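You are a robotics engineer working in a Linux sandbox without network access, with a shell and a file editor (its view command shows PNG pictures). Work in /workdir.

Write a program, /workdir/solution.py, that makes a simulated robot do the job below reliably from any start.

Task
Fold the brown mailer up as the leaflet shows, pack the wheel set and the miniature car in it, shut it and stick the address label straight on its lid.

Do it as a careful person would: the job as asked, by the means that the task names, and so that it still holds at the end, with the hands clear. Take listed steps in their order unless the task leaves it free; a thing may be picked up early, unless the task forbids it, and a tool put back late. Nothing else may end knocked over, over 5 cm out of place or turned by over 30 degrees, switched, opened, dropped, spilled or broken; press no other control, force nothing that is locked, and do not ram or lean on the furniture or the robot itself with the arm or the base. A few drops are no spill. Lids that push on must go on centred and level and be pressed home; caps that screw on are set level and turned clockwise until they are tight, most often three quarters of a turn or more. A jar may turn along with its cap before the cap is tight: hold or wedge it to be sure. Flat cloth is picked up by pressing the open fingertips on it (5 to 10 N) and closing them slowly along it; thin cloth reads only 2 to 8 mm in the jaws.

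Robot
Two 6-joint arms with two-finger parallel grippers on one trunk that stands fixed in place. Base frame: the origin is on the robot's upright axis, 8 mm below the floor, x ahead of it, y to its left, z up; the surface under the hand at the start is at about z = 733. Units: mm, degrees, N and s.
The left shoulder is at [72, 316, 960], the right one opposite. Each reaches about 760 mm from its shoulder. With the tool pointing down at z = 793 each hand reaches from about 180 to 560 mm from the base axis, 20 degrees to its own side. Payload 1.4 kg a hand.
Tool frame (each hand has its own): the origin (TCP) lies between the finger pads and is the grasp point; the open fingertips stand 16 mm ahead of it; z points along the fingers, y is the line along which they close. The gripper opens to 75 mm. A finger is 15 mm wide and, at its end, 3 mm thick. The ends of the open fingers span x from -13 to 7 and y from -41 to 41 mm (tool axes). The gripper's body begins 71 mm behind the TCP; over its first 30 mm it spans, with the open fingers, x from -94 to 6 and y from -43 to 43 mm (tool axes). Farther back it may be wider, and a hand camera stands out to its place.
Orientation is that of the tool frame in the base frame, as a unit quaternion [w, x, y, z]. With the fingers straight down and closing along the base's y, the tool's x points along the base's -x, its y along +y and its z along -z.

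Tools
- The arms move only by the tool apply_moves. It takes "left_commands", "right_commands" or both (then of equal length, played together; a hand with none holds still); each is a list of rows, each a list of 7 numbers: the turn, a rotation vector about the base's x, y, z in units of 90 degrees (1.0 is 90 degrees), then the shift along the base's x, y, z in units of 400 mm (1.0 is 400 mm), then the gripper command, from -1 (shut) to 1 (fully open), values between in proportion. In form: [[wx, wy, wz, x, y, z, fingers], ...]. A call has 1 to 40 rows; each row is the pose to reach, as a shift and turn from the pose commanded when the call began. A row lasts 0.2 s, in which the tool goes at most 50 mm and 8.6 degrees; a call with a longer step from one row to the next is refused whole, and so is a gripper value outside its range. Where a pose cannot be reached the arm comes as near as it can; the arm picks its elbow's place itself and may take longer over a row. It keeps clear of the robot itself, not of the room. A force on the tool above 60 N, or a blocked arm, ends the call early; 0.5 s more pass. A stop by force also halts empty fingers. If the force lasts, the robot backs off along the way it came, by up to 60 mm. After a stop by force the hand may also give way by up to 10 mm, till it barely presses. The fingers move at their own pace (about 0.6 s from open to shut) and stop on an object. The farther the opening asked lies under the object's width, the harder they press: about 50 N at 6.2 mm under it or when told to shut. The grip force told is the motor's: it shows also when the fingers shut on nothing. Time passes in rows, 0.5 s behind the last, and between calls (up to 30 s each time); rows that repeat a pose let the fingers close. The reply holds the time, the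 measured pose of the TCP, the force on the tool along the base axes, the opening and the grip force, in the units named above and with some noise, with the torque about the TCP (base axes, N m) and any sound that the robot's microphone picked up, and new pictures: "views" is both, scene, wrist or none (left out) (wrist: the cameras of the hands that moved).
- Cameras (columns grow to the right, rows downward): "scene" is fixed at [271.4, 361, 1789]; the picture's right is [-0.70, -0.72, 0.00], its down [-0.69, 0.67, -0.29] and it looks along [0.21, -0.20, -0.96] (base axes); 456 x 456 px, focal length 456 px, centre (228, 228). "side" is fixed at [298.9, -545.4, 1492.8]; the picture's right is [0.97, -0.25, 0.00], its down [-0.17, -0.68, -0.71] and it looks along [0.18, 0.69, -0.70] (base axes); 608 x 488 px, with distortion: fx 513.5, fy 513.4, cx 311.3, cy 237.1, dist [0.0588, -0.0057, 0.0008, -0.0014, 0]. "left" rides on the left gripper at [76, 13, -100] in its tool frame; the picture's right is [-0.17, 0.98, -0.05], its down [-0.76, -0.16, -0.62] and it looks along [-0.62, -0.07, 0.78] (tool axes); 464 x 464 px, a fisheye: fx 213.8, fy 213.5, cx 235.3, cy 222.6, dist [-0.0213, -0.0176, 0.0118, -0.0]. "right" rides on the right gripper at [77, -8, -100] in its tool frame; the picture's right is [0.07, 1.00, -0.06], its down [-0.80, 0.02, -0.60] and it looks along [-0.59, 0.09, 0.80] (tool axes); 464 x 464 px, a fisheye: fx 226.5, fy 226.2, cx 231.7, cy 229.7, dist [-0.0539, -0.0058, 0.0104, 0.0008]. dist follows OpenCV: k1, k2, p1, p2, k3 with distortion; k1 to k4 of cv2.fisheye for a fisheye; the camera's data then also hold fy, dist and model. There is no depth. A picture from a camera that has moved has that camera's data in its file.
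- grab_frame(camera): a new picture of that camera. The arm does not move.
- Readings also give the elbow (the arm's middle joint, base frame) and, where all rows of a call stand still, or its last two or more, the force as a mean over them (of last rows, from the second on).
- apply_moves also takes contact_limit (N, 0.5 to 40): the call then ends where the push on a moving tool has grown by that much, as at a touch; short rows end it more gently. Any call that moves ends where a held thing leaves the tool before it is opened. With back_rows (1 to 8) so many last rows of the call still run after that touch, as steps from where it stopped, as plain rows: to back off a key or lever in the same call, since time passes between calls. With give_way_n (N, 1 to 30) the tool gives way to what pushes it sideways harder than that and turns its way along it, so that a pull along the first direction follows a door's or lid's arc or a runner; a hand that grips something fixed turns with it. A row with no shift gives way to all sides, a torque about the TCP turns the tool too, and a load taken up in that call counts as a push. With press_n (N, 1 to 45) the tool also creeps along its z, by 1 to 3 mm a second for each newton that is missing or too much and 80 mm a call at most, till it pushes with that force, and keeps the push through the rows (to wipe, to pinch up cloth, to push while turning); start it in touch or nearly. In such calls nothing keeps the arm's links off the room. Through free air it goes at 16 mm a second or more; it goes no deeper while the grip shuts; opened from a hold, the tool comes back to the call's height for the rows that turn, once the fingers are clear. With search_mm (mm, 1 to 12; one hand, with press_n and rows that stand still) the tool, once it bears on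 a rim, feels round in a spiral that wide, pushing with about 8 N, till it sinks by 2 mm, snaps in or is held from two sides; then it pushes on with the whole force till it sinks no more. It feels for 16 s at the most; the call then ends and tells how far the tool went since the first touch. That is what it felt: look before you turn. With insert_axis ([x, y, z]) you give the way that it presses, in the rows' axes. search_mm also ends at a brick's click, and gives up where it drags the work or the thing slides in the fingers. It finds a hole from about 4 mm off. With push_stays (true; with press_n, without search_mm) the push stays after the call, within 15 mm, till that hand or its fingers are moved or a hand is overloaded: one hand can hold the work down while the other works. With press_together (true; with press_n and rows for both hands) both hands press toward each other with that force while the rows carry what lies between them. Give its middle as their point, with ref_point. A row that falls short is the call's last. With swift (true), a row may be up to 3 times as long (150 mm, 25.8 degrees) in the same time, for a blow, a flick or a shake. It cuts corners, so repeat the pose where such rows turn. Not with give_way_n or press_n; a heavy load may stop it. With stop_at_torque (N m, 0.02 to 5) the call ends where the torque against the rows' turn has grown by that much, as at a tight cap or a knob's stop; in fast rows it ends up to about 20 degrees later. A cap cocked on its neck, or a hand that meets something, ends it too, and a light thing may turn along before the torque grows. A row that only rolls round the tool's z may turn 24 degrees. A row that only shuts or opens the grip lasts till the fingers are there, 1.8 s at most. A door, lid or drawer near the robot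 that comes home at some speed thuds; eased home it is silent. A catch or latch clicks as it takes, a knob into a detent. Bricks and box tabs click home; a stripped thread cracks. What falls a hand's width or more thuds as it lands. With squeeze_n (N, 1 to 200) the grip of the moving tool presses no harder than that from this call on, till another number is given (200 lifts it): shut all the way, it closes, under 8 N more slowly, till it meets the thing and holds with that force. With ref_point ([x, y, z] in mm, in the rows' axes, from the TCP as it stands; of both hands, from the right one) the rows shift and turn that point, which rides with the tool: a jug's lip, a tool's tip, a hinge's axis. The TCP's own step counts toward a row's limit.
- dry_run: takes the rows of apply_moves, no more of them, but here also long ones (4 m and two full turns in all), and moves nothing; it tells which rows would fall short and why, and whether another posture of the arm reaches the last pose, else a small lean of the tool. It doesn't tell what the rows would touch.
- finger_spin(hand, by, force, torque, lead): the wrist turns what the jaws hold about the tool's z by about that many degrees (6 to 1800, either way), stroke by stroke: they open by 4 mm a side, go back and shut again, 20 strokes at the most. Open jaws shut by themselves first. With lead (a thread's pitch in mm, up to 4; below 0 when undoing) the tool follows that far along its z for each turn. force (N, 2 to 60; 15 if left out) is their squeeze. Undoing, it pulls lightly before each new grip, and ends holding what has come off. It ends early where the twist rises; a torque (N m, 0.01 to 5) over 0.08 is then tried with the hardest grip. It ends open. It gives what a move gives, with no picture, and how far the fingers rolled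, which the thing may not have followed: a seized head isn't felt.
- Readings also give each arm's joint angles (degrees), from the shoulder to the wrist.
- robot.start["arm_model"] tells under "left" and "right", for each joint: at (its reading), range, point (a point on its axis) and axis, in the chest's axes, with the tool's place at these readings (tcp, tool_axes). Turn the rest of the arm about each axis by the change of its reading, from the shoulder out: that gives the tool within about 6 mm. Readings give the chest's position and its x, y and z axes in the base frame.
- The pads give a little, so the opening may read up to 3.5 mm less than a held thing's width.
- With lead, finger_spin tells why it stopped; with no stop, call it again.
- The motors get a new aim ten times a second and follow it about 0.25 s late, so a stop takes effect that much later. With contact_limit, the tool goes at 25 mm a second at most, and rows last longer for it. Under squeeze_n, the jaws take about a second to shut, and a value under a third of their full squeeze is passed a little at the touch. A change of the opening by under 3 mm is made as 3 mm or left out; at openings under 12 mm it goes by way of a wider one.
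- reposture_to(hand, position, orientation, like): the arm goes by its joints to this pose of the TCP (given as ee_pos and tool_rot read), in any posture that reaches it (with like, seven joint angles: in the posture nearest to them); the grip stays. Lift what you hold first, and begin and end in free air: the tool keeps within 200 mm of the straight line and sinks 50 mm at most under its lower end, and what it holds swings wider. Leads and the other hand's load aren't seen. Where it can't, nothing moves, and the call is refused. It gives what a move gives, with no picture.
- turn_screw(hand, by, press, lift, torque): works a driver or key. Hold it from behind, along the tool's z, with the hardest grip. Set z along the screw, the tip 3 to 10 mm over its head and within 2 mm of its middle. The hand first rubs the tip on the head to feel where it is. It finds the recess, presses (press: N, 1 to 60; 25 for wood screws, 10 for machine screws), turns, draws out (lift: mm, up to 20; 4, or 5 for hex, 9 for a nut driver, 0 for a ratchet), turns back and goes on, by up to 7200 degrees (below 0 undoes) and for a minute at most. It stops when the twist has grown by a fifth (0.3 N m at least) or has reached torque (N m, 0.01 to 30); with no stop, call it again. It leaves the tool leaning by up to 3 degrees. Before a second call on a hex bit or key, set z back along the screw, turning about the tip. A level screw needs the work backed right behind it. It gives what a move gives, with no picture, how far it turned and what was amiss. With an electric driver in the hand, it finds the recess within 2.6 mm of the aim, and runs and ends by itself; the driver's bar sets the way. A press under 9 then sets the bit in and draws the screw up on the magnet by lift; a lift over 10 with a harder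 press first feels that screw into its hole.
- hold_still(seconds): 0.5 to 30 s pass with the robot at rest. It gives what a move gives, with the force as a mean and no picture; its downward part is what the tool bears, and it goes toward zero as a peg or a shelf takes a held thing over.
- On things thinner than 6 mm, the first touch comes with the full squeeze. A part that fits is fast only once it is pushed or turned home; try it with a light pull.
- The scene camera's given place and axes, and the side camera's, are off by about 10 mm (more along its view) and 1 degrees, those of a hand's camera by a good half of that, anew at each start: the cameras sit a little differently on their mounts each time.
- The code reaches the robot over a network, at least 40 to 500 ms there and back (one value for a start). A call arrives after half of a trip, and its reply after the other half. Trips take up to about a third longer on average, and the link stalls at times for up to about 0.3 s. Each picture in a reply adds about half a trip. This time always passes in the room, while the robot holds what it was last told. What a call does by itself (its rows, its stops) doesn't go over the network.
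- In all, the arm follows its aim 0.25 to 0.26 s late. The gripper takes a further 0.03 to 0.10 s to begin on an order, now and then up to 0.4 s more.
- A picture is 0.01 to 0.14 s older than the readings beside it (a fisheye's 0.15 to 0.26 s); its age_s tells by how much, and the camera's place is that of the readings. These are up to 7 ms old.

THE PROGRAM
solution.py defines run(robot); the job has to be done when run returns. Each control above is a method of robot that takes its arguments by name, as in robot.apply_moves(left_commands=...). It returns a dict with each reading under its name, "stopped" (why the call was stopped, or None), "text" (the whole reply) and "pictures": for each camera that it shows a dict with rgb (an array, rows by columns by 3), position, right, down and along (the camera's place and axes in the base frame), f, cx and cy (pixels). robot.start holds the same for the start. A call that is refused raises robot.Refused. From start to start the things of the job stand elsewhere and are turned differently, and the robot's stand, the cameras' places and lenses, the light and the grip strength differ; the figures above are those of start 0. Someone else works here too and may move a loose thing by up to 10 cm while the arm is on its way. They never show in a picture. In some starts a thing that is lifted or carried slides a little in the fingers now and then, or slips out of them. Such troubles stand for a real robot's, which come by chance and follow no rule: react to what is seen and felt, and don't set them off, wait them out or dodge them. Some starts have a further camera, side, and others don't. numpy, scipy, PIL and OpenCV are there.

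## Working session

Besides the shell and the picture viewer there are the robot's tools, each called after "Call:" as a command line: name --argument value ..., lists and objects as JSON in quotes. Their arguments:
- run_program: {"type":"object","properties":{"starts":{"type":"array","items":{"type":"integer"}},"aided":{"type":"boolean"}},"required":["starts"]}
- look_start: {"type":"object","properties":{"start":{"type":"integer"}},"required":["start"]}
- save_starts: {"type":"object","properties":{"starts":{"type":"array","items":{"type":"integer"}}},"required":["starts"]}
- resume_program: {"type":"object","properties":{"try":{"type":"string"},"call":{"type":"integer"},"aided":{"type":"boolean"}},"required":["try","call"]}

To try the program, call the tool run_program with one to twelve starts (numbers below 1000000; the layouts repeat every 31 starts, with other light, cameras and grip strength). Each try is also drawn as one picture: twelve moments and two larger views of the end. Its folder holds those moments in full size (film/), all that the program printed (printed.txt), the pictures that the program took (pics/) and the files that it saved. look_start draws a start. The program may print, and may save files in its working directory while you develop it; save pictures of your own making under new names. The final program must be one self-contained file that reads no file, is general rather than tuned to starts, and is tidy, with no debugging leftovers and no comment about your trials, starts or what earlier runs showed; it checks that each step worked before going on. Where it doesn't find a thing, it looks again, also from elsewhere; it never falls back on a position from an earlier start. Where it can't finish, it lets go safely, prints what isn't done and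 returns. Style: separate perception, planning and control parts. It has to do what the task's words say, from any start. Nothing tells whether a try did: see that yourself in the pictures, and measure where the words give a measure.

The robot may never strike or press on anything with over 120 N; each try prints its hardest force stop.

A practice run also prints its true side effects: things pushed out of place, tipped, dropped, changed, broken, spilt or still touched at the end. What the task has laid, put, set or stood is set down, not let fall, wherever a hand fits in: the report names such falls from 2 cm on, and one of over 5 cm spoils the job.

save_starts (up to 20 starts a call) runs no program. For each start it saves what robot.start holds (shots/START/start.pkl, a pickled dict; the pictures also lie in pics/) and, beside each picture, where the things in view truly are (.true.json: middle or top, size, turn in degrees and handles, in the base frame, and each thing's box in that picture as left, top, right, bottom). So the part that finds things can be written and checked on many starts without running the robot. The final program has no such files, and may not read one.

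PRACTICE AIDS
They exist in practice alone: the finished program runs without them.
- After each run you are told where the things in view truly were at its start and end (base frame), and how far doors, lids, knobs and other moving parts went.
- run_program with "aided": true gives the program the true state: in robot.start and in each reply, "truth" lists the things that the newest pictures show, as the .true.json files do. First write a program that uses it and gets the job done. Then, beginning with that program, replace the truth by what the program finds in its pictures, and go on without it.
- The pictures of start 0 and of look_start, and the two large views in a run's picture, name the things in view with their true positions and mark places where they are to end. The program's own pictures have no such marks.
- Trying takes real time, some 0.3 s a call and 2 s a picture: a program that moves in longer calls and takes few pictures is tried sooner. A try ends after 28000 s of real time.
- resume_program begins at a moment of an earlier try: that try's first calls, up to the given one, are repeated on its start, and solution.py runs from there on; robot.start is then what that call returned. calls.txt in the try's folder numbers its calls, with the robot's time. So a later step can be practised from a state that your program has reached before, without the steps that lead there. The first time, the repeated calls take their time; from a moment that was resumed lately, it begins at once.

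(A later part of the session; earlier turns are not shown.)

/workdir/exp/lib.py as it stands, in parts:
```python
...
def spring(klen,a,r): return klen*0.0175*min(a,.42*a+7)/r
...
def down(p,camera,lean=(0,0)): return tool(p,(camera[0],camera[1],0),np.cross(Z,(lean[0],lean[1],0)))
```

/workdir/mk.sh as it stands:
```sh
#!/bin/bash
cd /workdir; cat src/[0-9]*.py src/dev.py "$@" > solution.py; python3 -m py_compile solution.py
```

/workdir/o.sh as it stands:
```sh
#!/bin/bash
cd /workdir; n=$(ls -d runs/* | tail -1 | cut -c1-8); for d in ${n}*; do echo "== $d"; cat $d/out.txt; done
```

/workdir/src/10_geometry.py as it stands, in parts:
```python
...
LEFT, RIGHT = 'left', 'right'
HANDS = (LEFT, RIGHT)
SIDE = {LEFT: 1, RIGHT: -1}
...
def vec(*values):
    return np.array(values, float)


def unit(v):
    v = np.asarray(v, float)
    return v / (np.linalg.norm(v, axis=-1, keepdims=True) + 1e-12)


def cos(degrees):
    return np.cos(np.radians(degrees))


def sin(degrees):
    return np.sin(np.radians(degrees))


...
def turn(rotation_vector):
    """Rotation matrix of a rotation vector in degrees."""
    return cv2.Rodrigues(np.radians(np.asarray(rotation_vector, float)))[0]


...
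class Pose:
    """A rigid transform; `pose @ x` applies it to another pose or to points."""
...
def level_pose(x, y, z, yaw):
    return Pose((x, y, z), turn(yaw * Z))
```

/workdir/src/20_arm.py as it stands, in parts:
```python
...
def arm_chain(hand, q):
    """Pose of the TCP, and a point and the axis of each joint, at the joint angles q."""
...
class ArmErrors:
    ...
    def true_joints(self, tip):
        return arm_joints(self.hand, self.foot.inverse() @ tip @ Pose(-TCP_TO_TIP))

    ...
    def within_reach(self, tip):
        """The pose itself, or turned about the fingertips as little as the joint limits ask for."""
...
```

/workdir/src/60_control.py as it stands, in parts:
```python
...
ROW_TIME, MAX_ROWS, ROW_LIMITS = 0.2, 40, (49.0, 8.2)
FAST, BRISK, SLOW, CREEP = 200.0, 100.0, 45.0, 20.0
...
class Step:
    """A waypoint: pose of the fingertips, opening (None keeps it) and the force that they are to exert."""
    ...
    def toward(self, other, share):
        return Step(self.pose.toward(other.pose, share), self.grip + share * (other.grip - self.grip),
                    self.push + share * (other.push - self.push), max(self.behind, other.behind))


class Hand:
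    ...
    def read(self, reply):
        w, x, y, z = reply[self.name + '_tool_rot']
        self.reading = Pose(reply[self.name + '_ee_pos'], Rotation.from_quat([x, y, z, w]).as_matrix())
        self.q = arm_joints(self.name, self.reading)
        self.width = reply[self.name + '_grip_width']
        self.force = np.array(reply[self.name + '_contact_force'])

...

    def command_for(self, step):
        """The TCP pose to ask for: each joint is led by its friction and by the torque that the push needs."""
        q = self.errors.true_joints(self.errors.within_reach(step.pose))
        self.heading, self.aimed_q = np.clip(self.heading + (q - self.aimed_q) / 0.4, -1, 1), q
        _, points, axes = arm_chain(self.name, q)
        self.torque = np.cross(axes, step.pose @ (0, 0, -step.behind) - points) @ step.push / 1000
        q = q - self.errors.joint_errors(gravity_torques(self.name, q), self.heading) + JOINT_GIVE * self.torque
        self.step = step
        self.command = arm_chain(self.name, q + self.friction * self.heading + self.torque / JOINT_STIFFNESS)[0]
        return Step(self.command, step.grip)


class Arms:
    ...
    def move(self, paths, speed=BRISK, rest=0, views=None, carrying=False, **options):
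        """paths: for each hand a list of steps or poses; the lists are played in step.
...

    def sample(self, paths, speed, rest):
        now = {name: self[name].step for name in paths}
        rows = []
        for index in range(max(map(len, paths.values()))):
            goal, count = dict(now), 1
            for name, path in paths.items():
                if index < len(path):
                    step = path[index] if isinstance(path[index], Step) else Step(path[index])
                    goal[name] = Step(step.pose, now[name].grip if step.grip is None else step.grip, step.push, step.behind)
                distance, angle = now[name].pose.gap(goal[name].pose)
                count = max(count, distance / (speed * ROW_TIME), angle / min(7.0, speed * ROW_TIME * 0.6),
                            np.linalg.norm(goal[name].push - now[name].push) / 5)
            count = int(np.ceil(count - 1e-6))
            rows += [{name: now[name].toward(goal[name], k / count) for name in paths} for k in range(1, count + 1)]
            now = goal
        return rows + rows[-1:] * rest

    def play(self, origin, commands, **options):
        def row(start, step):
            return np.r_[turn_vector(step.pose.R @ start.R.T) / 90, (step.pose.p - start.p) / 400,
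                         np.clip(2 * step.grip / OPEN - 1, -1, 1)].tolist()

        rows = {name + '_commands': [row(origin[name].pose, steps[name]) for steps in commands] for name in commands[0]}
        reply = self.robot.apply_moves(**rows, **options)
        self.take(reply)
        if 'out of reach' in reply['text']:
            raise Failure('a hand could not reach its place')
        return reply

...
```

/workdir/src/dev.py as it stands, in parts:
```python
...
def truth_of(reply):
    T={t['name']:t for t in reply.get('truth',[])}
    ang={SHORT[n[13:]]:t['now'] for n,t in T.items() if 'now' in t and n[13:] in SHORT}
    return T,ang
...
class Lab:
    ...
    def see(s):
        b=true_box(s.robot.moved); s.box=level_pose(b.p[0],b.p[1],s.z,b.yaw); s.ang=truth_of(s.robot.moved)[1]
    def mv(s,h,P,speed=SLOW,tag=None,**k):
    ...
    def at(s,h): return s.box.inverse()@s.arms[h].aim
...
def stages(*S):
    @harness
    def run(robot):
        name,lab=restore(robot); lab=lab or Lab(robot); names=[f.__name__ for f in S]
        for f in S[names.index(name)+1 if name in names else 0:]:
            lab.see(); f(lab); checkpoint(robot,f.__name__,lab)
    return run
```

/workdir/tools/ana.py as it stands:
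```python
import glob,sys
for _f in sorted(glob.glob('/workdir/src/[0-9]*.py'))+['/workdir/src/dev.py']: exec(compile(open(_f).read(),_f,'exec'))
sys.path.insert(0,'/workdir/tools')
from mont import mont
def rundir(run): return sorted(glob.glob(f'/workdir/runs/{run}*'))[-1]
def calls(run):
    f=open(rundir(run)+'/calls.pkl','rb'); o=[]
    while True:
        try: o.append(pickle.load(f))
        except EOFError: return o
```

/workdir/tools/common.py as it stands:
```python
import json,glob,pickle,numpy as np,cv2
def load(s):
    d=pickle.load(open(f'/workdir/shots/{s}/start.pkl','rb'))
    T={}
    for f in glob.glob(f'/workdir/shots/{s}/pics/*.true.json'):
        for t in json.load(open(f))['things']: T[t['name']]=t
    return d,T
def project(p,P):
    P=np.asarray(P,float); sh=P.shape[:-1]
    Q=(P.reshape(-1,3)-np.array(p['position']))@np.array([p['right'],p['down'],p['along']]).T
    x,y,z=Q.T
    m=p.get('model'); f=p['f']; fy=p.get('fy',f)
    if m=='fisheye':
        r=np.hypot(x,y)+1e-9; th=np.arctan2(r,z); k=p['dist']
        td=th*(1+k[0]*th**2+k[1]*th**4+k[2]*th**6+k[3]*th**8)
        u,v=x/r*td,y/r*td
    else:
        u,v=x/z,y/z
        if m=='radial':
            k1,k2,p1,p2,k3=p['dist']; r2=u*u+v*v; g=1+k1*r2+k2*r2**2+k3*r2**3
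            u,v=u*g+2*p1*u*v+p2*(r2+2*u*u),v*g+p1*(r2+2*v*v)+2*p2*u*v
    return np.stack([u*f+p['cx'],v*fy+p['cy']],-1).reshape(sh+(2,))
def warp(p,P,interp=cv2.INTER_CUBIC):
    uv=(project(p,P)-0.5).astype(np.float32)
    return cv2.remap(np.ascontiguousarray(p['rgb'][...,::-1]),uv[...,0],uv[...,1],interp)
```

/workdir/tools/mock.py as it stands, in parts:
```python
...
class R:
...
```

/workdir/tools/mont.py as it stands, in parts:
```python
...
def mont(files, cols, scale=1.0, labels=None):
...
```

Call:
resume_program --try "053_start8" --call 171 --aided true

```text
start 8: the program ran to its end; ended at 576 s after 56 calls; force stops 0; side effects: swap box left side is still touched; swap box left inner is still touched; picture: runs/054_start8/film.png
truly, at the start (base frame, mm): brown mailer middle [442.0, -12.0, 719.0], turned -100.0 degrees; wheel set middle [705.0, 207.0, 727.0], turned -59.0 degrees; brown mailer inside top [446.0, -13.0, 721.0], turned -100.0 degrees; miniature car middle [430.0, 376.0, 728.0], turned 141.0 degrees; address label middle [439.0, -373.0, 793.0], turned -86.0 degrees; brown mailer left front ear middle [378.0, 109.0, 719.0], turned to -0.0 degrees (shut 90.0, open 0.0); brown mailer right front ear middle [341.0, -105.0, 719.0], turned to -0.0 degrees (shut 90.0, open 0.0); brown mailer left inner wall middle [474.0, 174.0, 719.0], turned to 0.0 degrees (shut 90.0, open 0.0); brown mailer left wall top middle [469.0, 140.0, 719.0], turned to 0.0 degrees (shut 90.0, open 0.0); brown mailer left outer wall middle [463.0, 106.0, 719.0], turned to -0.0 degrees (shut 90.0, open 0.0); brown mailer right wall top middle [416.0, -165.0, 719.0], turned to 0.0 degrees (shut 90.0, open 0.0); brown mailer right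 outer wall middle [422.0, -131.0, 719.0], turned to -0.0 degrees (shut 90.0, open 0.0); brown mailer right inner wall middle [410.0, -199.0, 719.0], turned to 0.0 degrees (shut 90.0, open 0.0); brown mailer front wall middle [359.0, 2.0, 719.0], turned to 0.0 degrees (shut 90.0, open 0.0); brown mailer right back ear middle [506.0, -134.0, 719.0], turned to 0.0 degrees (shut 90.0, open 0.0); brown mailer left back ear middle [543.0, 80.0, 719.0], turned to 0.0 degrees (shut 90.0, open 0.0)
truly, at the end (base frame, mm): brown mailer middle [412.0, 73.0, 724.0], turned -94.0 degrees; wheel set middle [422.0, 100.0, 733.0], turned 0.0 degrees; brown mailer inside top [416.0, 73.0, 726.0], turned -94.0 degrees; miniature car middle [417.0, 45.0, 737.0], turned 176.0 degrees; address label middle [439.0, -373.0, 793.0], turned -86.0 degrees; brown mailer left outer wall middle [418.0, 163.0, 751.0], turned to 89.6 degrees (shut 90.0, open 0.0); brown mailer left inner wall middle [417.0, 157.0, 751.0], turned to 86.4 degrees (shut 90.0, open 0.0); brown mailer left front ear middle [387.0, 162.0, 750.0], turned to 89.5 degrees (shut 90.0, open 0.0); brown mailer left wall top middle [418.0, 161.0, 782.0], turned to 94.1 degrees (shut 90.0, open 0.0); brown mailer front wall middle [359.0, 78.0, 755.0], turned to 89.5 degrees (shut 90.0, open 0.0); brown mailer left lid wing middle [470.0, 176.0, 834.0], turned to -0.0 degrees (shut 90.0, open 0.0); brown mailer back wall middle [465.0, 72.0, 756.0], turned to 90.5 degrees (shut 90.0, open 0.0); brown mailer right lid wing middle [436.0, 0.0, 843.0], turned to 88.7 degrees (shut 90.0, open 0.0); brown mailer lid middle [464.0, 76.0, 839.0], turned to 0.8 degrees (shut 90.0, open 0.0); brown mailer right wall top middle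 [407.0, -8.0, 792.0], turned to 85.7 degrees (shut 90.0, open 0.0); brown mailer right back ear middle [437.0, -12.0, 758.0], turned to 89.5 degrees (shut 90.0, open 0.0)
truly, parts that move: brown mailer left front ear turns from 90 (shut) to 0 (open) degrees: -0 at the start, -0 to 89.8 on the way, 89.5 at the end; brown mailer right front ear turns from 90 (shut) to 0 (open) degrees: -0 at the start, -0 to 98.4 on the way, 89.5 at the end; brown mailer left inner wall turns from 90 (shut) to 0 (open) degrees: 0 at the start, 0 to 91.3 on the way, 86.4 at the end; brown mailer left wall top turns from 90 (shut) to 0 (open) degrees: 0 at the start, 0 to 94.1 on the way, 94.1 at the end; brown mailer left outer wall turns from 90 (shut) to 0 (open) degrees: -0 at the start, -0 to 90.3 on the way, 89.6 at the end; brown mailer right wall top turns from 90 (shut) to 0 (open) degrees: 0 at the start, 0 to 90.3 on the way, 85.7 at the end; brown mailer right outer wall turns from 90 (shut) to 0 (open) degrees: -0 at the start, -0 to 90.4 on the way, 89.6 at the end; brown mailer right inner wall turns from 90 (shut) to 0 (open) degrees: 0 at the start, 0 to 110 on the way, 93.6 at the end
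```

```bash
cd /workdir && cat > o2.sh <<'E'
#!/bin/bash
/workdir/o.sh | sed -E 's/ [lr](fe|be|O|T|I)=[0-9]+//g; s/ [BF]=(88|89|90)//g'
E
chmod +x o2.sh; ./o2.sh
```

```text
== runs/054_start8
resumed clear 053_start8 0.40
grasp (np.float64(-2.565430880748794), 30, 0, 0, 0)
#175 grasped l [-317   -3    7] e[ 0 -2  0] F[ 0 -1  1] w24 box [418, 65, 719] -91 t0 rW=-1
#178 placed l [30 -4 12] e[ 0 -1  0] F[-2  0 -1] w24 box [418, 65, 719] -91 t0
#181 out l [-191  -21  109] e[-1 -1 -1] F[ 0 -2  0] w41 box [418, 65, 719] -91 t0 flap=-15 rW=-1
grasp (np.float64(33.14418864451755), 48, 16, 0, 180)
#184 grasped l [-149  284    5] e[-1  0 -2] F[ 0 -2  0] w48 box [418, 65, 719] -91 t0 rW=-1
#187 placed l [-26  19  14] e[-1 -1  2] F[ 1  2 -3] w47 box [423, 67, 719] -94 t0
#190 out l [-188  -22  108] e[ 2 -2 -2] F[ 0 -2  1] w55 box [423, 67, 719] -94 t0 flap=-15 rW=-1
== checkpoint goods call 190 t=482
#195 wall held r [83 -3 43] e[-2  2  3] F[ -1   1 -14] w9 box [423, 73, 727] -94 t5 rW=-1
LEAN left None 10
#198 pinched l [-35  57 200] e[ 0 -1  0] F[ 0 -1  0] w2 box [424, 73, 727] -94 t5 lid=1 flap=-9 rW=-1
LEAN left turned 7
#199 turned l [-52 -14 176] e[-17  45  42] F[  0  -7 -10] w2 box [404, 81, 727] -83 t5 flap=81 rW=-1
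LEAN left back 3
#201 back l [-35  25 182] e[  0 -12   9] F[ 4  4 -4] w3 box [421, 70, 728] -94 t5 flap=79 rW=-1
#203 off l [-145  -62  197] e[ 0 -2 -1] F[-1 -1  1] w50 box [419, 71, 728] -93 t5 rW=-1
LEAN left None 8
== checkpoint flap call 204 t=517
#207 45 l [-109   63  116] e[2 0 0] F[ 2 -1  0] w74 box [419, 70, 728] -93 t5 lW=2 rW=-1
#208 90 l [-77  40 116] e[ 4 -2  0] F[ 1 -1  0] w66 box [419, 70, 728] -93 t5 lW=2 rW=-1
#209 130 l [-47  35 118] e[ 5 -2  2] F[ 1 -1  1] w38 box [418, 70, 728] -93 t5 lid=1 lW=1 rW=-1
#210 160 l [-40  49 118] e[-3  4  2] F[1 3 0] w34 box [421, 68, 728] -96 t5 lW=-2 rW=-1
#212 off l [-161   43  165] e[0 0 1] F[0 1 0] w65 box [419, 69, 728] -94 t5 B=91 lW=2 rW=-1
== checkpoint wing_l call 212 t=538
#216 wall held l [-87 -10  30] e[ -2  -5 -10] F[-5  0 -3] w9 box [416, 71, 721] -93 t1 rW=-1
LEAN right 45 4
#221 45 r [116  73 116] e[ 5 11  0] F[-3 -2 -1] w73 box [412, 73, 724] -94 t3 B=91 rW=21
LEAN right 90 8
#222 90 r [ 82  45 118] e[1 3 2] F[-2  0  0] w66 box [412, 73, 725] -94 t4 rW=77
LEAN right 130 11
#223 130 r [ 52  35 118] e[ 0 -2  2] F[-2  5 -1] w39 box [412, 73, 725] -94 t4 rW=120
LEAN right 160 13
#224 160 r [ 39  45 119] e[ 2 -1  3] F[-1  2  0] w21 box [412, 73, 725] -93 t4 flap=40 rW=152
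LEAN right off 12
#226 off r [161  42 162] e[ 0  0 -2] F[ 1 -1  1] w65 box [412, 73, 724] -94 t3 rW=89
== checkpoint wing_r call 226 t=576
```

```bash
cd /workdir && ls runs/054_start8/pics runs/054_start8/film | head -40; cat tools/mont.py
```

```text
runs/054_start8/film:
00_369s.png
01_389s.png
02_411s.png
03_411s.png
04_433s.png
05_457s.png
06_482s.png
07_510s.png
08_538s.png
09_538s.png
10_571s.png
11_576s.png

runs/054_start8/pics:
224_right.json
224_right.png
247_side.json
247_side.png
256_side.json
256_side.png
268_side.json
268_side.png
284_side.json
284_side.png
286_side.json
286_side.png
import sys, cv2, numpy as np
def mont(files, cols, scale=1.0, labels=None):
    ims=[cv2.imread(f) if isinstance(f,str) else f for f in files]
    ims=[cv2.resize(i,None,fx=scale,fy=scale,interpolation=cv2.INTER_CUBIC if scale>1 else cv2.INTER_AREA) for i in ims]
    h=max(i.shape[0] for i in ims); w=max(i.shape[1] for i in ims)
    rows=(len(ims)+cols-1)//cols
    out=np.zeros((rows*h,cols*w,3),np.uint8)
    for k,i in enumerate(ims):
        r,c=divmod(k,cols); out[r*h:r*h+i.shape[0],c*w:c*w+i.shape[1]]=i
        if labels: cv2.putText(out,str(labels[k]),(c*w+4,r*h+16),0,0.55,(0,255,0),2)
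    return out
if __name__=='__main__':
    o,cols,scale=sys.argv[1],int(sys.argv[2]),float(sys.argv[3])
    fs=sys.argv[4:]
    cv2.imwrite(o,mont(fs,cols,scale,[f.split('/')[-1][:-4] if not f.startswith('shots') else f.split('/')[1] for f in fs]))
```

```bash
cd /workdir && cat > tools/side.py <<'E'
# usage: side.py RUN : montage of the side pictures, cropped round the box
import sys,glob,cv2; sys.path.insert(0,'/workdir/tools'); from mont import mont
fs=sorted(glob.glob('/workdir/runs/%s*/pics/*_side.png'%sys.argv[1]))
cv2.imwrite('/workdir/v/side_%s.png'%sys.argv[1],mont([cv2.imread(f)[130:370,170:410] for f in fs],min(len(fs),3),1.5))
E
python3 tools/side.py 054
```

```text
(no output)
```

View /workdir/v/side_054.png

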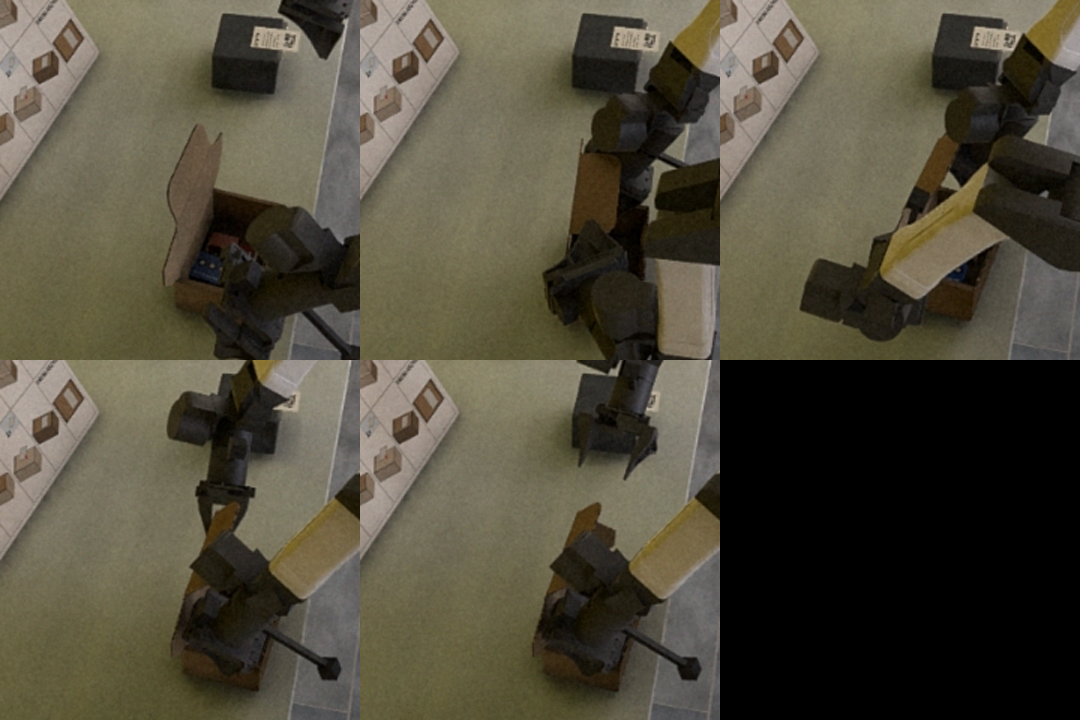

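```bash
cd /workdir && cat > exp/e32.py <<'E'
def goods(L): pass
def grip_wall(L,h,F=10):
    g=-SIDE[h]; t=down((g*38,-53.5,42),(-g,0),(g*12,2))
    L.mv(h,[Step(Pose((g*150,-60,110),t.R),36),Pose((g*38,-56,85),t.R)],FAST); L.mv(h,[t],BRISK); L.mv(h,[Step(t,0)],rest=3,squeeze_n=200); L.mv(h,[Step(t,0,-F*Z)],SLOW,'wall held'); L.see()
def free_wall(L,h):
    g=-SIDE[h]; t=L.at(h); L.mv(h,[t,Step(t,36)],rest=2); L.mv(h,[Pose((g*38,-56,85),t.R),Pose((g*190,-60,110),t.R)],BRISK)
def lid_hinge(lid): return vec(0,53.5-103.6*sin(lid),64.7+103.6*cos(lid))
def flap(L):
    grip_wall(L,RIGHT); h=LEFT; g=-1
    def P(a,grip=0,lid=0,out=0):
        t=down((g*(35+out),0,32+out*.7),(-g,0),(g*55,0)); R=turn(X*a)
        return Step(Pose(lid_hinge(lid)+R@t.p,R@t.R),grip)
    L.mv(h,[P(-3,50,-3,out=100)],FAST); L.mv(h,[P(-8,50)],BRISK); L.mv(h,[P(-8)],SLOW,'pinched',rest=3)
    L.mv(h,[P(a,lid=-a*.58) for a in np.linspace(0,86,9)],BRISK,'turned',rest=22); L.robot.grab_frame(camera='side')
    L.mv(h,[P(80,lid=l) for l in (-35,-20,-5,8)],BRISK,'back'); L.mv(h,[P(78,lid=-2),P(78,50,lid=-2)],SLOW,rest=2); L.mv(h,[P(78,50,-2,out=110)],BRISK,'off')
    L.mv(h,[P(5,75,out=130)],FAST)
def wing(L,h):
    g=-SIDE[h]
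    def W(a,r=41,f=1,out=0):
        u=77+r*cos(a)+4*sin(a)+out; v=53.5-r*sin(a)+4*cos(a); gap=75 if a<90 else min(75,np.interp(a,[90,110],[75,56])-v); F=f*spring(110,max(a,0),r)
        return Step(down((g*u,v+gap/2,123+out*.6),(-g,0),(g*55,0)),gap,(-g*F*sin(a),-F*max(0,cos(a)),0))
    L.mv(h,[W(-20,out=60)],FAST); L.mv(h,[W(-20)],BRISK)
    L.mv(h,[W(a) for a in range(0,91,15)],SLOW,'90'); L.mv(h,[W(a) for a in range(100,161,10)]+[W(165)],SLOW,'165',rest=25); L.robot.grab_frame(camera='side')
    L.mv(h,[W(a,f=0) for a in range(150,89,-15)]+[W(90,f=0,out=80)],SLOW,'off')
def wing_l(L): wing(L,LEFT)
def wing_r(L):
    free_wall(L,RIGHT); L.see(); L.mv(LEFT,[down((-200,-30,140),(1,0),(-30,0))],FAST); grip_wall(L,LEFT); L.mv(RIGHT,[down((210,30,160),(-1,0),(40,0))],FAST); wing(L,RIGHT); free_wall(L,LEFT); L.robot.grab_frame(camera='side')
def shut(L):
    h=LEFT; g=-1
    def C(lid,psi,a=45,b=40,up=0,f=(0,0),wide=False):
        H=lid_hinge(lid); d1=vec(0,sin(lid),-cos(lid)); d2=vec(0,-sin(lid+psi),cos(lid+psi))
        p1=H+a*d1+1.5*np.cross(X,d1); p2=H+b*d2-1.5*np.cross(X,d2); y=unit(p1-p2); gap=np.linalg.norm(p1-p2)
        lean=max(-12,np.degrees(np.arcsin(y[2]))); R=turn(X*lean); y=R@Y
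        gap=min(75,((p1-p2)@np.cross(X,d1))/(y@np.cross(X,d1)))
        if wide: gap=75
        return Step(Pose(p2+y*gap/2+up*Z+g*15*X,R@down(Z,(-g,0),(g*10,0)).R),gap,(0,f[0],f[1]))
    L.mv(h,[Step(down((-170,-20,230),(1,0),(-30,0)),75),C(0,75,b=44,up=25,wide=True)],FAST); L.mv(h,[C(3,85,b=44,wide=True,f=(0,-1))],SLOW,'on')
    for lid,psi in ((8,95),(16,103),(26,110),(38,113),(50,113),(58,113),(66,112)): L.mv(h,[C(lid,psi,f=(0,-2))],SLOW,'lid %d'%lid,rest=1)
    L.robot.grab_frame(camera='side')
    def D(lid,lean,F=2):
        d1=vec(0,sin(lid),-cos(lid)); R=turn(X*lean); n=np.cross(X,d1); return Step(Pose(lid_hinge(lid)+45*d1+1.5*n-R@Y*37.5+g*15*X,R@down(Z,(-g,0),(g*10,0)).R),75,-F*n)
    L.mv(h,[D(68,25)],SLOW,'opened',rest=2)
    for lid,lean,F in ((76,20,3),(84,15,4),(90,10,6),(90,10,12),(90,10,20)): L.mv(h,[D(lid,lean,F)],SLOW,'press %d'%F,rest=3)
    L.mv(h,[D(90,10,20)],rest=25); L.mv(h,[D(90,10,0),D(70,10,0)],SLOW); L.mv(h,[down((-60,-20,170),(1,0),(-20,0))],BRISK,'done',rest=5); L.robot.grab_frame(camera='side')
run=stages(goods,flap,wing_l,wing_r,shut)
E
./mk.sh exp/lib.py exp/e32.py; python3 tools/mock.py 054 190
```

```text
mock ok; LEAN right None 19; LEAN right None 18; LEAN right None 18; LEAN right wall held 18; LEAN left None 5; LEAN left None 5; LEAN left None 3; LEAN right None 18; LEAN right None 19; LEAN right 90 6; LEAN right 165 10; LEAN right off 10; LEAN left None 5
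```

```bash
cd /workdir && sed -i 's/t=down((g\*38,-53.5,42),(-g,0),(g\*12,2))/t=down((g*45,-53.5,42),(g,0),(g*25,2))/; s/g\*38,-56,85/g*50,-56,85/g' exp/e32.py && ./mk.sh exp/lib.py exp/e32.py; python3 tools/mock.py 054 190
```

```text
mock ok; LEAN left None 5; LEAN left None 5; LEAN left None 3; LEAN right 90 6; LEAN right 165 10; LEAN right off 10; LEAN left None 5
```

Call:
resume_program --try "054_start8" --call 190 --aided true

```text
start 8: the program ran to its end; ended at 588 s after 37 calls; force stops 0; side effects: none; picture: runs/055_start8/film.png
truly, at the start (base frame, mm): brown mailer middle [442.0, -12.0, 719.0], turned -100.0 degrees; wheel set middle [705.0, 207.0, 727.0], turned -59.0 degrees; brown mailer inside top [446.0, -13.0, 721.0], turned -100.0 degrees; miniature car middle [430.0, 376.0, 728.0], turned 141.0 degrees; address label middle [439.0, -373.0, 793.0], turned -86.0 degrees; brown mailer left front ear middle [378.0, 109.0, 719.0], turned to -0.0 degrees (shut 90.0, open 0.0); brown mailer right front ear middle [341.0, -105.0, 719.0], turned to -0.0 degrees (shut 90.0, open 0.0); brown mailer left inner wall middle [474.0, 174.0, 719.0], turned to 0.0 degrees (shut 90.0, open 0.0); brown mailer left wall top middle [469.0, 140.0, 719.0], turned to 0.0 degrees (shut 90.0, open 0.0); brown mailer left outer wall middle [463.0, 106.0, 719.0], turned to -0.0 degrees (shut 90.0, open 0.0); brown mailer right wall top middle [416.0, -165.0, 719.0], turned to 0.0 degrees (shut 90.0, open 0.0); brown mailer right outer wall middle [422.0, -131.0, 719.0], turned to -0.0 degrees (shut 90.0, open 0.0); brown mailer right inner wall middle [410.0, -199.0, 719.0], turned to 0.0 degrees (shut 90.0, open 0.0); brown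 mailer front wall middle [359.0, 2.0, 719.0], turned to 0.0 degrees (shut 90.0, open 0.0); brown mailer right back ear middle [506.0, -134.0, 719.0], turned to 0.0 degrees (shut 90.0, open 0.0); brown mailer left back ear middle [543.0, 80.0, 719.0], turned to 0.0 degrees (shut 90.0, open 0.0)
truly, at the end (base frame, mm): brown mailer middle [421.0, 68.0, 719.0], turned -94.0 degrees; wheel set middle [438.0, 89.0, 730.0], turned -10.0 degrees; brown mailer inside top [425.0, 68.0, 721.0], turned -94.0 degrees; miniature car middle [424.0, 38.0, 731.0], turned 177.0 degrees; address label middle [439.0, -373.0, 793.0], turned -86.0 degrees; brown mailer right lid wing middle [446.0, -9.0, 835.0], turned to 94.1 degrees (shut 90.0, open 0.0); brown mailer left lid wing middle [457.0, 141.0, 835.0], turned to 94.2 degrees (shut 90.0, open 0.0); brown mailer right wall top middle [415.0, -17.0, 783.0], turned to 78.5 degrees (shut 90.0, open 0.0); brown mailer left wall top middle [427.0, 153.0, 783.0], turned to 88.0 degrees (shut 90.0, open 0.0); brown mailer tuck flap middle [447.0, 66.0, 893.0], turned to 75.2 degrees (shut 90.0, open 0.0); brown mailer right outer wall middle [415.0, -20.0, 751.0], turned to 89.7 degrees (shut 90.0, open 0.0); brown mailer right inner wall middle [415.0, -13.0, 753.0], turned to 100.7 degrees (shut 90.0, open 0.0); brown mailer left outer wall middle [427.0, 156.0, 751.0], turned to 89.6 degrees (shut 90.0, open 0.0); brown mailer left inner wall middle [427.0, 149.0, 752.0], turned to 91.3 degrees (shut 90.0, open 0.0); brown mailer lid middle [474.0, 64.0, 834.0], turned to -0.9 degrees (shut 90.0, open 0.0); brown mailer back wall middle [474.0, 64.0, 751.0], turned to 90.5 degrees (shut 90.0, open 0.0)
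truly, parts that move: brown mailer left front ear turns from 90 (shut) to 0 (open) degrees: -0 at the start, -0 to -0 on the way, -0 at the end; brown mailer right front ear turns from 90 (shut) to 0 (open) degrees: -0 at the start, -0 to -0 on the way, -0 at the end; brown mailer left inner wall turns from 90 (shut) to 0 (open) degrees: 0 at the start, 0 to 91.3 on the way, 91.3 at the end; brown mailer left wall top turns from 90 (shut) to 0 (open) degrees: 0 at the start, 0 to 88.1 on the way, 88 at the end; brown mailer left outer wall turns from 90 (shut) to 0 (open) degrees: -0 at the start, -0 to 89.6 on the way, 89.6 at the end; brown mailer right wall top turns from 90 (shut) to 0 (open) degrees: 0 at the start, 0 to 78.6 on the way, 78.5 at the end; brown mailer right outer wall turns from 90 (shut) to 0 (open) degrees: -0 at the start, -0 to 89.7 on the way, 89.7 at the end; brown mailer right inner wall turns from 90 (shut) to 0 (open) degrees: 0 at the start, 0 to 100.7 on the way, 100.7 at the end
```

```bash
cd /workdir && ./o2.sh | grep -v LEAN; python3 tools/side.py 055
```

```text
== runs/055_start8
resumed goods 054_start8 0.10
#194 wall held r [ 46 -52  43] e[1 1 1] F[ -1   0 -11] w2 box [423, 67, 719] -95 t0 rW=-1
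#197 pinched l [-36  57 198] e[-1 -1 -2] F[0 1 0] w2 box [423, 67, 720] -95 t0 F=91 lid=1 flap=-9 rW=-1
#198 turned l [-36 101 137] e[-1  0  3] F[ 2  3 -3] w2 box [423, 67, 719] -95 t0 B=85 F=91 lid=-39 flap=130 lW=-10
#200 back l [-36   8 171] e[-1  1 -2] F[ 0 -1  0] w2 box [423, 67, 720] -95 t0 B=91 F=91 lid=6 flap=72 lW=-1 rW=-1
#202 off l [-144  -49  189] e[ 1  1 -2] F[ 0 -1  2] w50 box [423, 67, 719] -95 t0 B=91 F=91 lid=-3 lW=-1 rW=-1
== checkpoint flap call 203 t=518
#206 90 l [-80  42 121] e[ 1 -2 -2] F[ 4 -4  2] w62 box [423, 67, 719] -95 t0 F=91 flap=76 lW=92
#207 165 l [-40  49 124] e[-2  2  1] F[1 1 0] w17 box [423, 67, 719] -95 t0 B=91 F=91 lid=-3 flap=75 lW=161
#209 off l [-160   43  172] e[ 1 -1  1] F[-1  1  1] w62 box [423, 67, 719] -95 t0 B=91 F=91 lid=-2 lW=94 rW=-1
== checkpoint wing_l call 209 t=537
#216 wall held l [-46 -54  41] e[-1  0 -1] F[  1   0 -11] w2 box [421, 68, 719] -94 t0 B=91 F=91 lid=-2 flap=75 lW=94
#220 90 r [ 82  46 122] e[ 1  2 -1] F[-2  0  1] w62 box [421, 68, 719] -94 t0 F=91 lid=1 flap=75 lW=94 rW=88
#221 165 r [ 41  49 125] e[3 1 2] F[-2  1 -1] w17 box [421, 68, 719] -94 t0 B=91 F=91 lid=-2 flap=75 lW=94 rW=161
#223 off r [160  45 170] e[-1  1 -1] F[0 1 1] w63 box [421, 68, 719] -94 t0 F=91 flap=75 lW=94 rW=94
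== checkpoint wing_r call 225 t=585
#227 ['left hand out of reach, approached as far as the arm can: row 12 (row 12: joint 6 at its end (1 is at the shoulder); short by 2.0 mm and 5.0 degrees)']
Traceback (most recent call last):
  File "solution.py", line 381, in run
    try: body(Tap(robot))
         ~~~~^^^^^^^^^^^^
  File "solution.py", line 441, in run
    lab.see(); f(lab); checkpoint(robot,f.__name__,lab)
               ~^^^^^
  File "solution.py", line 508, in shut
    L.mv(h,[Step(down((-170,-20,230),(1,0),(-30,0)),75),C(0,75,b=44,up=25,wide=True)],FAST); L.mv(h,[C(3,85,b=44,wide=True,f=(0,-1))],SLOW,'on')
    ~~~~^^^^^^^^^^^^^^^^^^^^^^^^^^^^^^^^^^^^^^^^^^^^^^^^^^^^^^^^^^^^^^^^^^^^^^^^^^^^^^^^^^^
  File "solution.py", line 428, in mv
    r=s.arms.move(out,speed,**k)
  File "solution.py", line 285, in move
    reply = self.play(origin, goals[:MAX_ROWS], **options, **pictures)
  File "solution.py", line 335, in play
    raise Failure('a hand could not reach its place')
<run_path>.Failure: a hand could not reach its place
```

```bash
cd /workdir && cat > /tmp/a.py <<'E'
exec(open('/workdir/tools/ana.py').read())
C=calls('055'); print(C[-1][2]['left_joint angles'],C[-2][2]['left_joint angles'])
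print(np.array([c[2]['right_joint angles'] for c in C if 'right_joint angles' in c[2]]).max(0))
from common import load
for s in (8,0):
  d,_=load(s); m=d['arm_model']
  for h in HANDS: print([j['range'] for j in m[h]['joints']] if 'joints' in m[h] else m[h].get('range'))
E
python3 /tmp/a.py
```

```text
Traceback (most recent call last):
  File "/tmp/a.py", line 2, in <module>
    C=calls('055'); print(C[-1][2]['left_joint angles'],C[-2][2]['left_joint angles'])
                                                        ~~~~~~~~^^^^^^^^^^^^^^^^^^^^^
KeyError: 'left_joint angles'
```

```bash
cd /workdir && sed -i 's/C\[-2\]/C[-3]/' /tmp/a.py && python3 /tmp/a.py
```

```text
[13.3, -3.4, 0.0, 130.9, 34.5, 85.1, -117.4] [0.5, 18.6, 0.0, 114.2, 50.7, 64.9, -96.5]
[ 43.1  51.1   0.  121.7  41.3  91.4 114.5]
[[-148.0, 173.0], [-88.0, 118.0], [0.0, 0.0], [2.0, 175.0], [-88.0, 88.0], [2.0, 178.0], [-118.0, 118.0]]
[[-148.0, 173.0], [-88.0, 118.0], [0.0, 0.0], [2.0, 175.0], [-88.0, 88.0], [2.0, 178.0], [-118.0, 118.0]]
[[-148.0, 173.0], [-88.0, 118.0], [0.0, 0.0], [2.0, 175.0], [-88.0, 88.0], [2.0, 178.0], [-118.0, 118.0]]
[[-148.0, 173.0], [-88.0, 118.0], [0.0, 0.0], [2.0, 175.0], [-88.0, 88.0], [2.0, 178.0], [-118.0, 118.0]]
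```

```bash
cd /workdir && python3 - <<'E'
s=open('src/60_control.py').read()
a=s.index("    def sample(self"); b=s.index("    def play(self")
s=s[:a]+'''    def sample(self, paths, speed, rest):
        now = {name: self[name].step for name in paths}
        rows = []
        for index in range(max(map(len, paths.values()))):
            goal = dict(now)
            for name, path in paths.items():
                if index < len(path):
                    step = path[index] if isinstance(path[index], Step) else Step(path[index])
                    goal[name] = Step(step.pose, now[name].grip if step.grip is None else step.grip, step.push, step.behind)
            if max(now[name].pose.gap(goal[name].pose)[1] for name in paths) > 100:
                halfway = {name: self[name].halfway(now[name], goal[name]) for name in paths}
                rows += self.stretch(now, halfway, speed)
                now = halfway
            rows += self.stretch(now, goal, speed)
            now = goal
        return rows + rows[-1:] * rest

    @staticmethod
    def stretch(start, goal, speed):
        limits = (speed * ROW_TIME, min(7.0, speed * ROW_TIME * 0.6), 5.0)
        sizes = [(*start[name].pose.gap(goal[name].pose), np.linalg.norm(goal[name].push - start[name].push)) for name in goal]
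        count = max(1, int(np.ceil(np.divide(sizes, limits).max() - 1e-6)))
        return [{name: start[name].toward(goal[name], k / count) for name in goal} for k in range(1, count + 1)]

'''+s[b:]
s=s.replace('''    def command_for(self''','''    def halfway(self, start, goal):
        """The middle of a wide turn, on the side on which the wrist can make it."""
        step = start.toward(goal, 0.5)
        q = sum(self.errors.true_joints(self.errors.within_reach(end.pose)) for end in (start, goal)) / 2
        return Step(Pose(step.pose.p, arm_chain(self.name, q)[0].R), step.grip)

    def command_for(self''')
open('src/60_control.py','w').write(s)
E
./mk.sh exp/lib.py exp/e32.py; python3 tools/mock.py 055 225
```

```text
mock ok; LEAN left None 5
```

Call:
resume_program --try "055_start8" --call 225 --aided true

```text
start 8: the program ran to its end; ended at 626 s after 20 calls; force stops 0; side effects: none; picture: runs/056_start8/film.png
truly, at the start (base frame, mm): brown mailer middle [442.0, -12.0, 719.0], turned -100.0 degrees; wheel set middle [705.0, 207.0, 727.0], turned -59.0 degrees; brown mailer inside top [446.0, -13.0, 721.0], turned -100.0 degrees; miniature car middle [430.0, 376.0, 728.0], turned 141.0 degrees; address label middle [439.0, -373.0, 793.0], turned -86.0 degrees; brown mailer left front ear middle [378.0, 109.0, 719.0], turned to -0.0 degrees (shut 90.0, open 0.0); brown mailer right front ear middle [341.0, -105.0, 719.0], turned to -0.0 degrees (shut 90.0, open 0.0); brown mailer left inner wall middle [474.0, 174.0, 719.0], turned to 0.0 degrees (shut 90.0, open 0.0); brown mailer left wall top middle [469.0, 140.0, 719.0], turned to 0.0 degrees (shut 90.0, open 0.0); brown mailer left outer wall middle [463.0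, 106.0, 719.0], turned to -0.0 degrees (shut 90.0, open 0.0); brown mailer right wall top middle [416.0, -165.0, 719.0], turned to 0.0 degrees (shut 90.0, open 0.0); brown mailer right outer wall middle [422.0, -131.0, 719.0], turned to -0.0 degrees (shut 90.0, open 0.0); brown mailer right inner wall middle [410.0, -199.0, 719.0], turned to 0.0 degrees (shut 90.0, open 0.0); brown mailer front wall middle [359.0, 2.0, 719.0], turned to 0.0 degrees (shut 90.0, open 0.0); brown mailer right back ear middle [506.0, -134.0, 719.0], turned to 0.0 degrees (shut 90.0, open 0.0); brown mailer left back ear middle [543.0, 80.0, 719.0], turned to 0.0 degrees (shut 90.0, open 0.0)
truly, at the end (base frame, mm): brown mailer middle [421.0, 68.0, 719.0], turned -94.0 degrees; address label middle [439.0, -373.0, 793.0], turned -86.0 degrees; brown mailer left wall top middle [427.0, 153.0, 783.0], turned to 88.0 degrees (shut 90.0, open 0.0); brown mailer lid middle [421.0, 68.0, 780.0], turned to 91.3 degrees (shut 90.0, open 0.0); brown mailer left lid wing middle [428.0, 143.0, 757.0], turned to 94.1 degrees (shut 90.0, open 0.0); brown mailer right wall top middle [415.0, -17.0, 783.0], turned to 78.5 degrees (shut 90.0, open 0.0); brown mailer left inner wall middle [427.0, 149.0, 752.0], turned to 91.4 degrees (shut 90.0, open 0.0); brown mailer left outer wall middle [427.0, 156.0, 751.0], turned to 89.6 degrees (shut 90.0, open 0.0); brown mailer front wall middle [367.0, 72.0, 751.0], turned to 89.2 degrees (shut 90.0, open 0.0); brown mailer tuck flap middle [370.0, 71.0, 750.0], turned to 88.2 degrees (shut 90.0, open 0.0); brown mailer right outer wall middle [415.0, -20.0, 751.0], turned to 89.7 degrees (shut 90.0, open 0.0); brown mailer right lid wing middle [417.0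, -7.0, 757.0], turned to 94.1 degrees (shut 90.0, open 0.0); brown mailer right inner wall middle [415.0, -13.0, 753.0], turned to 100.7 degrees (shut 90.0, open 0.0); brown mailer back wall middle [474.0, 64.0, 751.0], turned to 91.2 degrees (shut 90.0, open 0.0); label feeder middle [482.0, -370.0, 755.0], turned -86.0 degrees; leaflet middle [873.0, -153.0, 851.0], turned -97.0 degrees
truly, parts that move: brown mailer left front ear turns from 90 (shut) to 0 (open) degrees: -0 at the start, -0 to -0 on the way, -0 at the end; brown mailer right front ear turns from 90 (shut) to 0 (open) degrees: -0 at the start, -0 to -0 on the way, -0 at the end; brown mailer left inner wall turns from 90 (shut) to 0 (open) degrees: 0 at the start, 0 to 91.4 on the way, 91.4 at the end; brown mailer left wall top turns from 90 (shut) to 0 (open) degrees: 0 at the start, 0 to 88.1 on the way, 88 at the end; brown mailer left outer wall turns from 90 (shut) to 0 (open) degrees: -0 at the start, -0 to 89.6 on the way, 89.6 at the end; brown mailer right wall top turns from 90 (shut) to 0 (open) degrees: 0 at the start, 0 to 78.6 on the way, 78.5 at the end; brown mailer right outer wall turns from 90 (shut) to 0 (open) degrees: -0 at the start, -0 to 89.7 on the way, 89.7 at the end; brown mailer right inner wall turns from 90 (shut) to 0 (open) degrees: 0 at the start, 0 to 100.7 on the way, 100.7 at the end
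```

```bash
cd /workdir && ./o2.sh | grep -v LEAN; python3 tools/side.py 056
```

```text
== runs/056_start8
resumed wing_r 055_start8 0.30
#227 on l [-16  39 164] e[-1 -2  0] F[1 7 0] w73 box [421, 68, 719] -94 t0 F=91 flap=86 lW=94 rW=94
#228 lid 8 l [-16  25 154] e[-1  3 -1] F[-1 -1  0] w44 box [421, 68, 719] -94 t0 B=91 F=91 lid=4 flap=99 lW=94 rW=94
#229 lid 16 l [-15  13 140] e[ 0  1 -1] F[ 0 -1 -1] w44 box [421, 68, 719] -94 t0 B=91 F=91 lid=14 flap=107 lW=94 rW=94
#230 lid 26 l [-15   7 129] e[0 3 4] F[ 0 -2 -2] w50 box [421, 68, 719] -94 t0 B=91 F=91 lid=19 flap=110 lW=94 rW=94
#231 lid 38 l [-15  -4 116] e[0 2 4] F[ 1 -1 -2] w50 box [421, 68, 719] -94 t0 B=91 F=91 lid=31 flap=112 lW=94 rW=94
#232 lid 50 l [-15 -14 103] e[0 1 4] F[ 1  1 -3] w50 box [421, 68, 719] -94 t0 B=91 F=91 lid=44 flap=112 lW=94 rW=94
#233 lid 58 l [-15 -18  92] e[0 0 3] F[ 1 -1 -6] w50 box [421, 68, 719] -94 t0 B=91 F=91 lid=52 flap=112 lW=94 rW=94
#234 lid 66 l [-15 -22  82] e[ 0 -1  3] F[ 1  0 -4] w50 box [421, 68, 719] -94 t0 B=91 F=91 lid=61 flap=111 lW=94 rW=94
#236 opened l [-15 -29  76] e[0 5 4] F[-1 -3 -2] w75 box [421, 68, 720] -94 t0 B=91 lid=58 flap=107 lW=94 rW=94
#237 press 3 l [-14 -29  78] e[ 1 10 10] F[ 2  1 -5] w75 box [421, 68, 719] -94 t0 B=91 lid=58 flap=107 lW=94 rW=94
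#238 press 4 l [-14 -32  66] e[1 8 4] F[ 0  0 -2] w75 box [421, 68, 719] -94 t0 B=91 lid=74 flap=102 lW=94 rW=94
#239 press 6 l [-15 -35  60] e[0 7 1] F[ 0  0 -4] w75 box [421, 68, 719] -94 t0 B=91 lid=85 flap=94 lW=94 rW=94
#240 press 12 l [-16 -37  55] e[-1  5 -4] F[-1 -1 -6] w75 box [421, 68, 719] -94 t0 B=91 lid=91 flap=88 lW=94 rW=94
#241 press 20 l [-16 -37  54] e[-1  5 -5] F[  0   1 -17] w75 box [421, 68, 719] -94 t0 B=91 lid=91 flap=88 lW=94 rW=94
#244 done l [-60 -20 171] e[0 0 1] F[ 0  2 -1] w75 box [421, 68, 719] -94 t0 B=91 lid=91 flap=88 lW=94 rW=94
== checkpoint shut call 244 t=625
```

```bash
cd /workdir
cat > exp/e33.py <<'E'
def shut(L): pass
def label_pick(L):
    A=L.arms; h=RIGHT; F=level_pose(439,-373,793.5,-86); L.F=F
    def mv(P,speed=SLOW,tag=None,**k):
        b=L.box; L.box=F; r=L.mv(h,P,speed,tag,**k); L.box=b; t=truth_of(r)[0].get('address label'); print('   ',t and (t['centre'],t['size'],t['yaw'],t['tilt'],t['foot_top_z']),r['right_grip_width'])
    A.move({LEFT:[down((380,-130,830),(0,-1),(0,30))]},FAST)
    mv([Step(down((0,-10,90),(0,-1),(0,-25)),75)],FAST,'view',rest=2,views='wrist')
    T=lambda v,w,g,lean=52: Step(down((0,v,w),(1,0),(0,-lean)),g)
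    mv([T(-55,40,24),T(-50,2,24)],FAST); mv([T(-30,2,24)],SLOW,'in',rest=1,views='wrist'); L.robot.grab_frame(camera='left')
    mv([T(-27,3,12),T(-27,2,0)],SLOW,'pinch',rest=4,views='wrist'); L.robot.grab_frame(camera='left')
    mv([T(-30,20,0)],CREEP,'peel',rest=1,views='wrist'); L.robot.grab_frame(camera='left')
    mv([T(-40,50,0)],CREEP,'peel',rest=1,views='wrist'); L.robot.grab_frame(camera='left')
    mv([T(-60,90,0)],SLOW,'peel',rest=3,views='wrist'); L.robot.grab_frame(camera='left')
run=stages(shut,label_pick)
E
./mk.sh exp/lib.py exp/e33.py; python3 tools/mock.py 056 244
```

```text
mock ok
```

```bash
cd /workdir && sed -i 's/A.move({LEFT:\[down((380,-130,830),(0,-1),(0,30))\]},FAST)/L.up(RIGHT,180); A.move({RIGHT:[down((400,-400,900),(0,-1))]},FAST); A.move({LEFT:[down((420,-50,880),(-1,1),(0,20)),down((470,-210,790),(-.3,1),(-5,35))]},FAST)/' exp/e33.py && ./mk.sh exp/lib.py exp/e33.py; python3 tools/mock.py 056 244
```

```text
mock ok
```

Call:
resume_program --try "056_start8" --call 244 --aided true

```text
start 8: the program ran to its end; ended at 659 s after 15 calls; force stops 0; side effects: swap label is still touched; picture: runs/057_start8/film.png
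truly, at the start (base frame, mm): brown mailer middle [442.0, -12.0, 719.0], turned -100.0 degrees; wheel set middle [705.0, 207.0, 727.0], turned -59.0 degrees; brown mailer inside top [446.0, -13.0, 721.0], turned -100.0 degrees; miniature car middle [430.0, 376.0, 728.0], turned 141.0 degrees; address label middle [439.0, -373.0, 793.0], turned -86.0 degrees; brown mailer left front ear middle [378.0, 109.0, 719.0], turned to -0.0 degrees (shut 90.0, open 0.0); brown mailer right front ear middle [341.0, -105.0, 719.0], turned to -0.0 degrees (shut 90.0, open 0.0); brown mailer left inner wall middle [474.0, 174.0, 719.0], turned to 0.0 degrees (shut 90.0, open 0.0); brown mailer left wall top middle [469.0, 140.0, 719.0], turned to 0.0 degrees (shut 90.0, open 0.0); brown mailer left outer wall middle [463.0, 106.0, 719.0], turned to -0.0 degrees (shut 90.0, open 0.0); brown mailer right wall top middle [416.0, -165.0, 719.0], turned to 0.0 degrees (shut 90.0, open 0.0); brown mailer right outer wall middle [422.0, -131.0, 719.0], turned to -0.0 degrees (shut 90.0, open 0.0); brown mailer right inner wall middle [410.0, -199.0, 719.0], turned to 0.0 degrees (shut 90.0, open 0.0); brown mailer front wall middle [359.0, 2.0, 719.0], turned to 0.0 degrees (shut 90.0, open 0.0); brown mailer right back ear middle [506.0, -134.0, 719.0], turned to 0.0 degrees (shut 90.0, open 0.0); brown mailer left back ear middle [543.0, 80.0, 719.0], turned to 0.0 degrees (shut 90.0, open 0.0)
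truly, at the end (base frame, mm): brown mailer middle [421.0, 68.0, 719.0], turned -94.0 degrees; wheel set middle [438.0, 89.0, 730.0], turned -10.0 degrees; miniature car middle [424.0, 38.0, 731.0], turned 177.0 degrees; address label middle [403.0, -375.0, 861.0], turned -86.0 degrees; label feeder middle [482.0, -370.0, 755.0], turned -86.0 degrees; brown mailer right wall top middle [415.0, -17.0, 783.0], turned to 78.5 degrees (shut 90.0, open 0.0); brown mailer right inner wall middle [415.0, -13.0, 753.0], turned to 100.7 degrees (shut 90.0, open 0.0); brown mailer back wall middle [474.0, 64.0, 751.0], turned to 91.2 degrees (shut 90.0, open 0.0); brown mailer lid middle [421.0, 68.0, 780.0], turned to 91.3 degrees (shut 90.0, open 0.0); brown mailer tuck flap middle [370.0, 71.0, 750.0], turned to 88.2 degrees (shut 90.0, open 0.0); brown mailer front wall middle [367.0, 72.0, 751.0], turned to 89.2 degrees (shut 90.0, open 0.0); grape jelly jar middle [479.0, -663.0, 750.0], turned -55.0 degrees; lemon jelly jar middle [378.0, -688.0, 750.0], turned -66.0 degrees; brown mailer left lid wing middle [428.0, 143.0, 757.0], turned to 94.1 degrees (shut 90.0, open 0.0); brown mailer left inner wall middle [427.0, 149.0, 752.0], turned to 91.4 degrees (shut 90.0, open 0.0); brown mailer left wall top middle [427.0, 153.0, 783.0], turned to 88.0 degrees (shut 90.0, open 0.0)
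truly, parts that move: brown mailer left front ear turns from 90 (shut) to 0 (open) degrees: -0 at the start, -0 to -0 on the way, -0 at the end; brown mailer right front ear turns from 90 (shut) to 0 (open) degrees: -0 at the start, -0 to 89.9 on the way, 89.5 at the end; brown mailer left inner wall turns from 90 (shut) to 0 (open) degrees: 0 at the start, 0 to 91.4 on the way, 91.4 at the end; brown mailer left wall top turns from 90 (shut) to 0 (open) degrees: 0 at the start, 0 to 88 on the way, 88 at the end; brown mailer left outer wall turns from 90 (shut) to 0 (open) degrees: -0 at the start, -0 to 89.6 on the way, 89.6 at the end; brown mailer right wall top turns from 90 (shut) to 0 (open) degrees: 0 at the start, 0 to 78.5 on the way, 78.5 at the end; brown mailer right outer wall turns from 90 (shut) to 0 (open) degrees: -0 at the start, -0 to 89.7 on the way, 89.7 at the end; brown mailer right inner wall turns from 90 (shut) to 0 (open) degrees: 0 at the start, 0 to 100.7 on the way, 100.7 at the end
```

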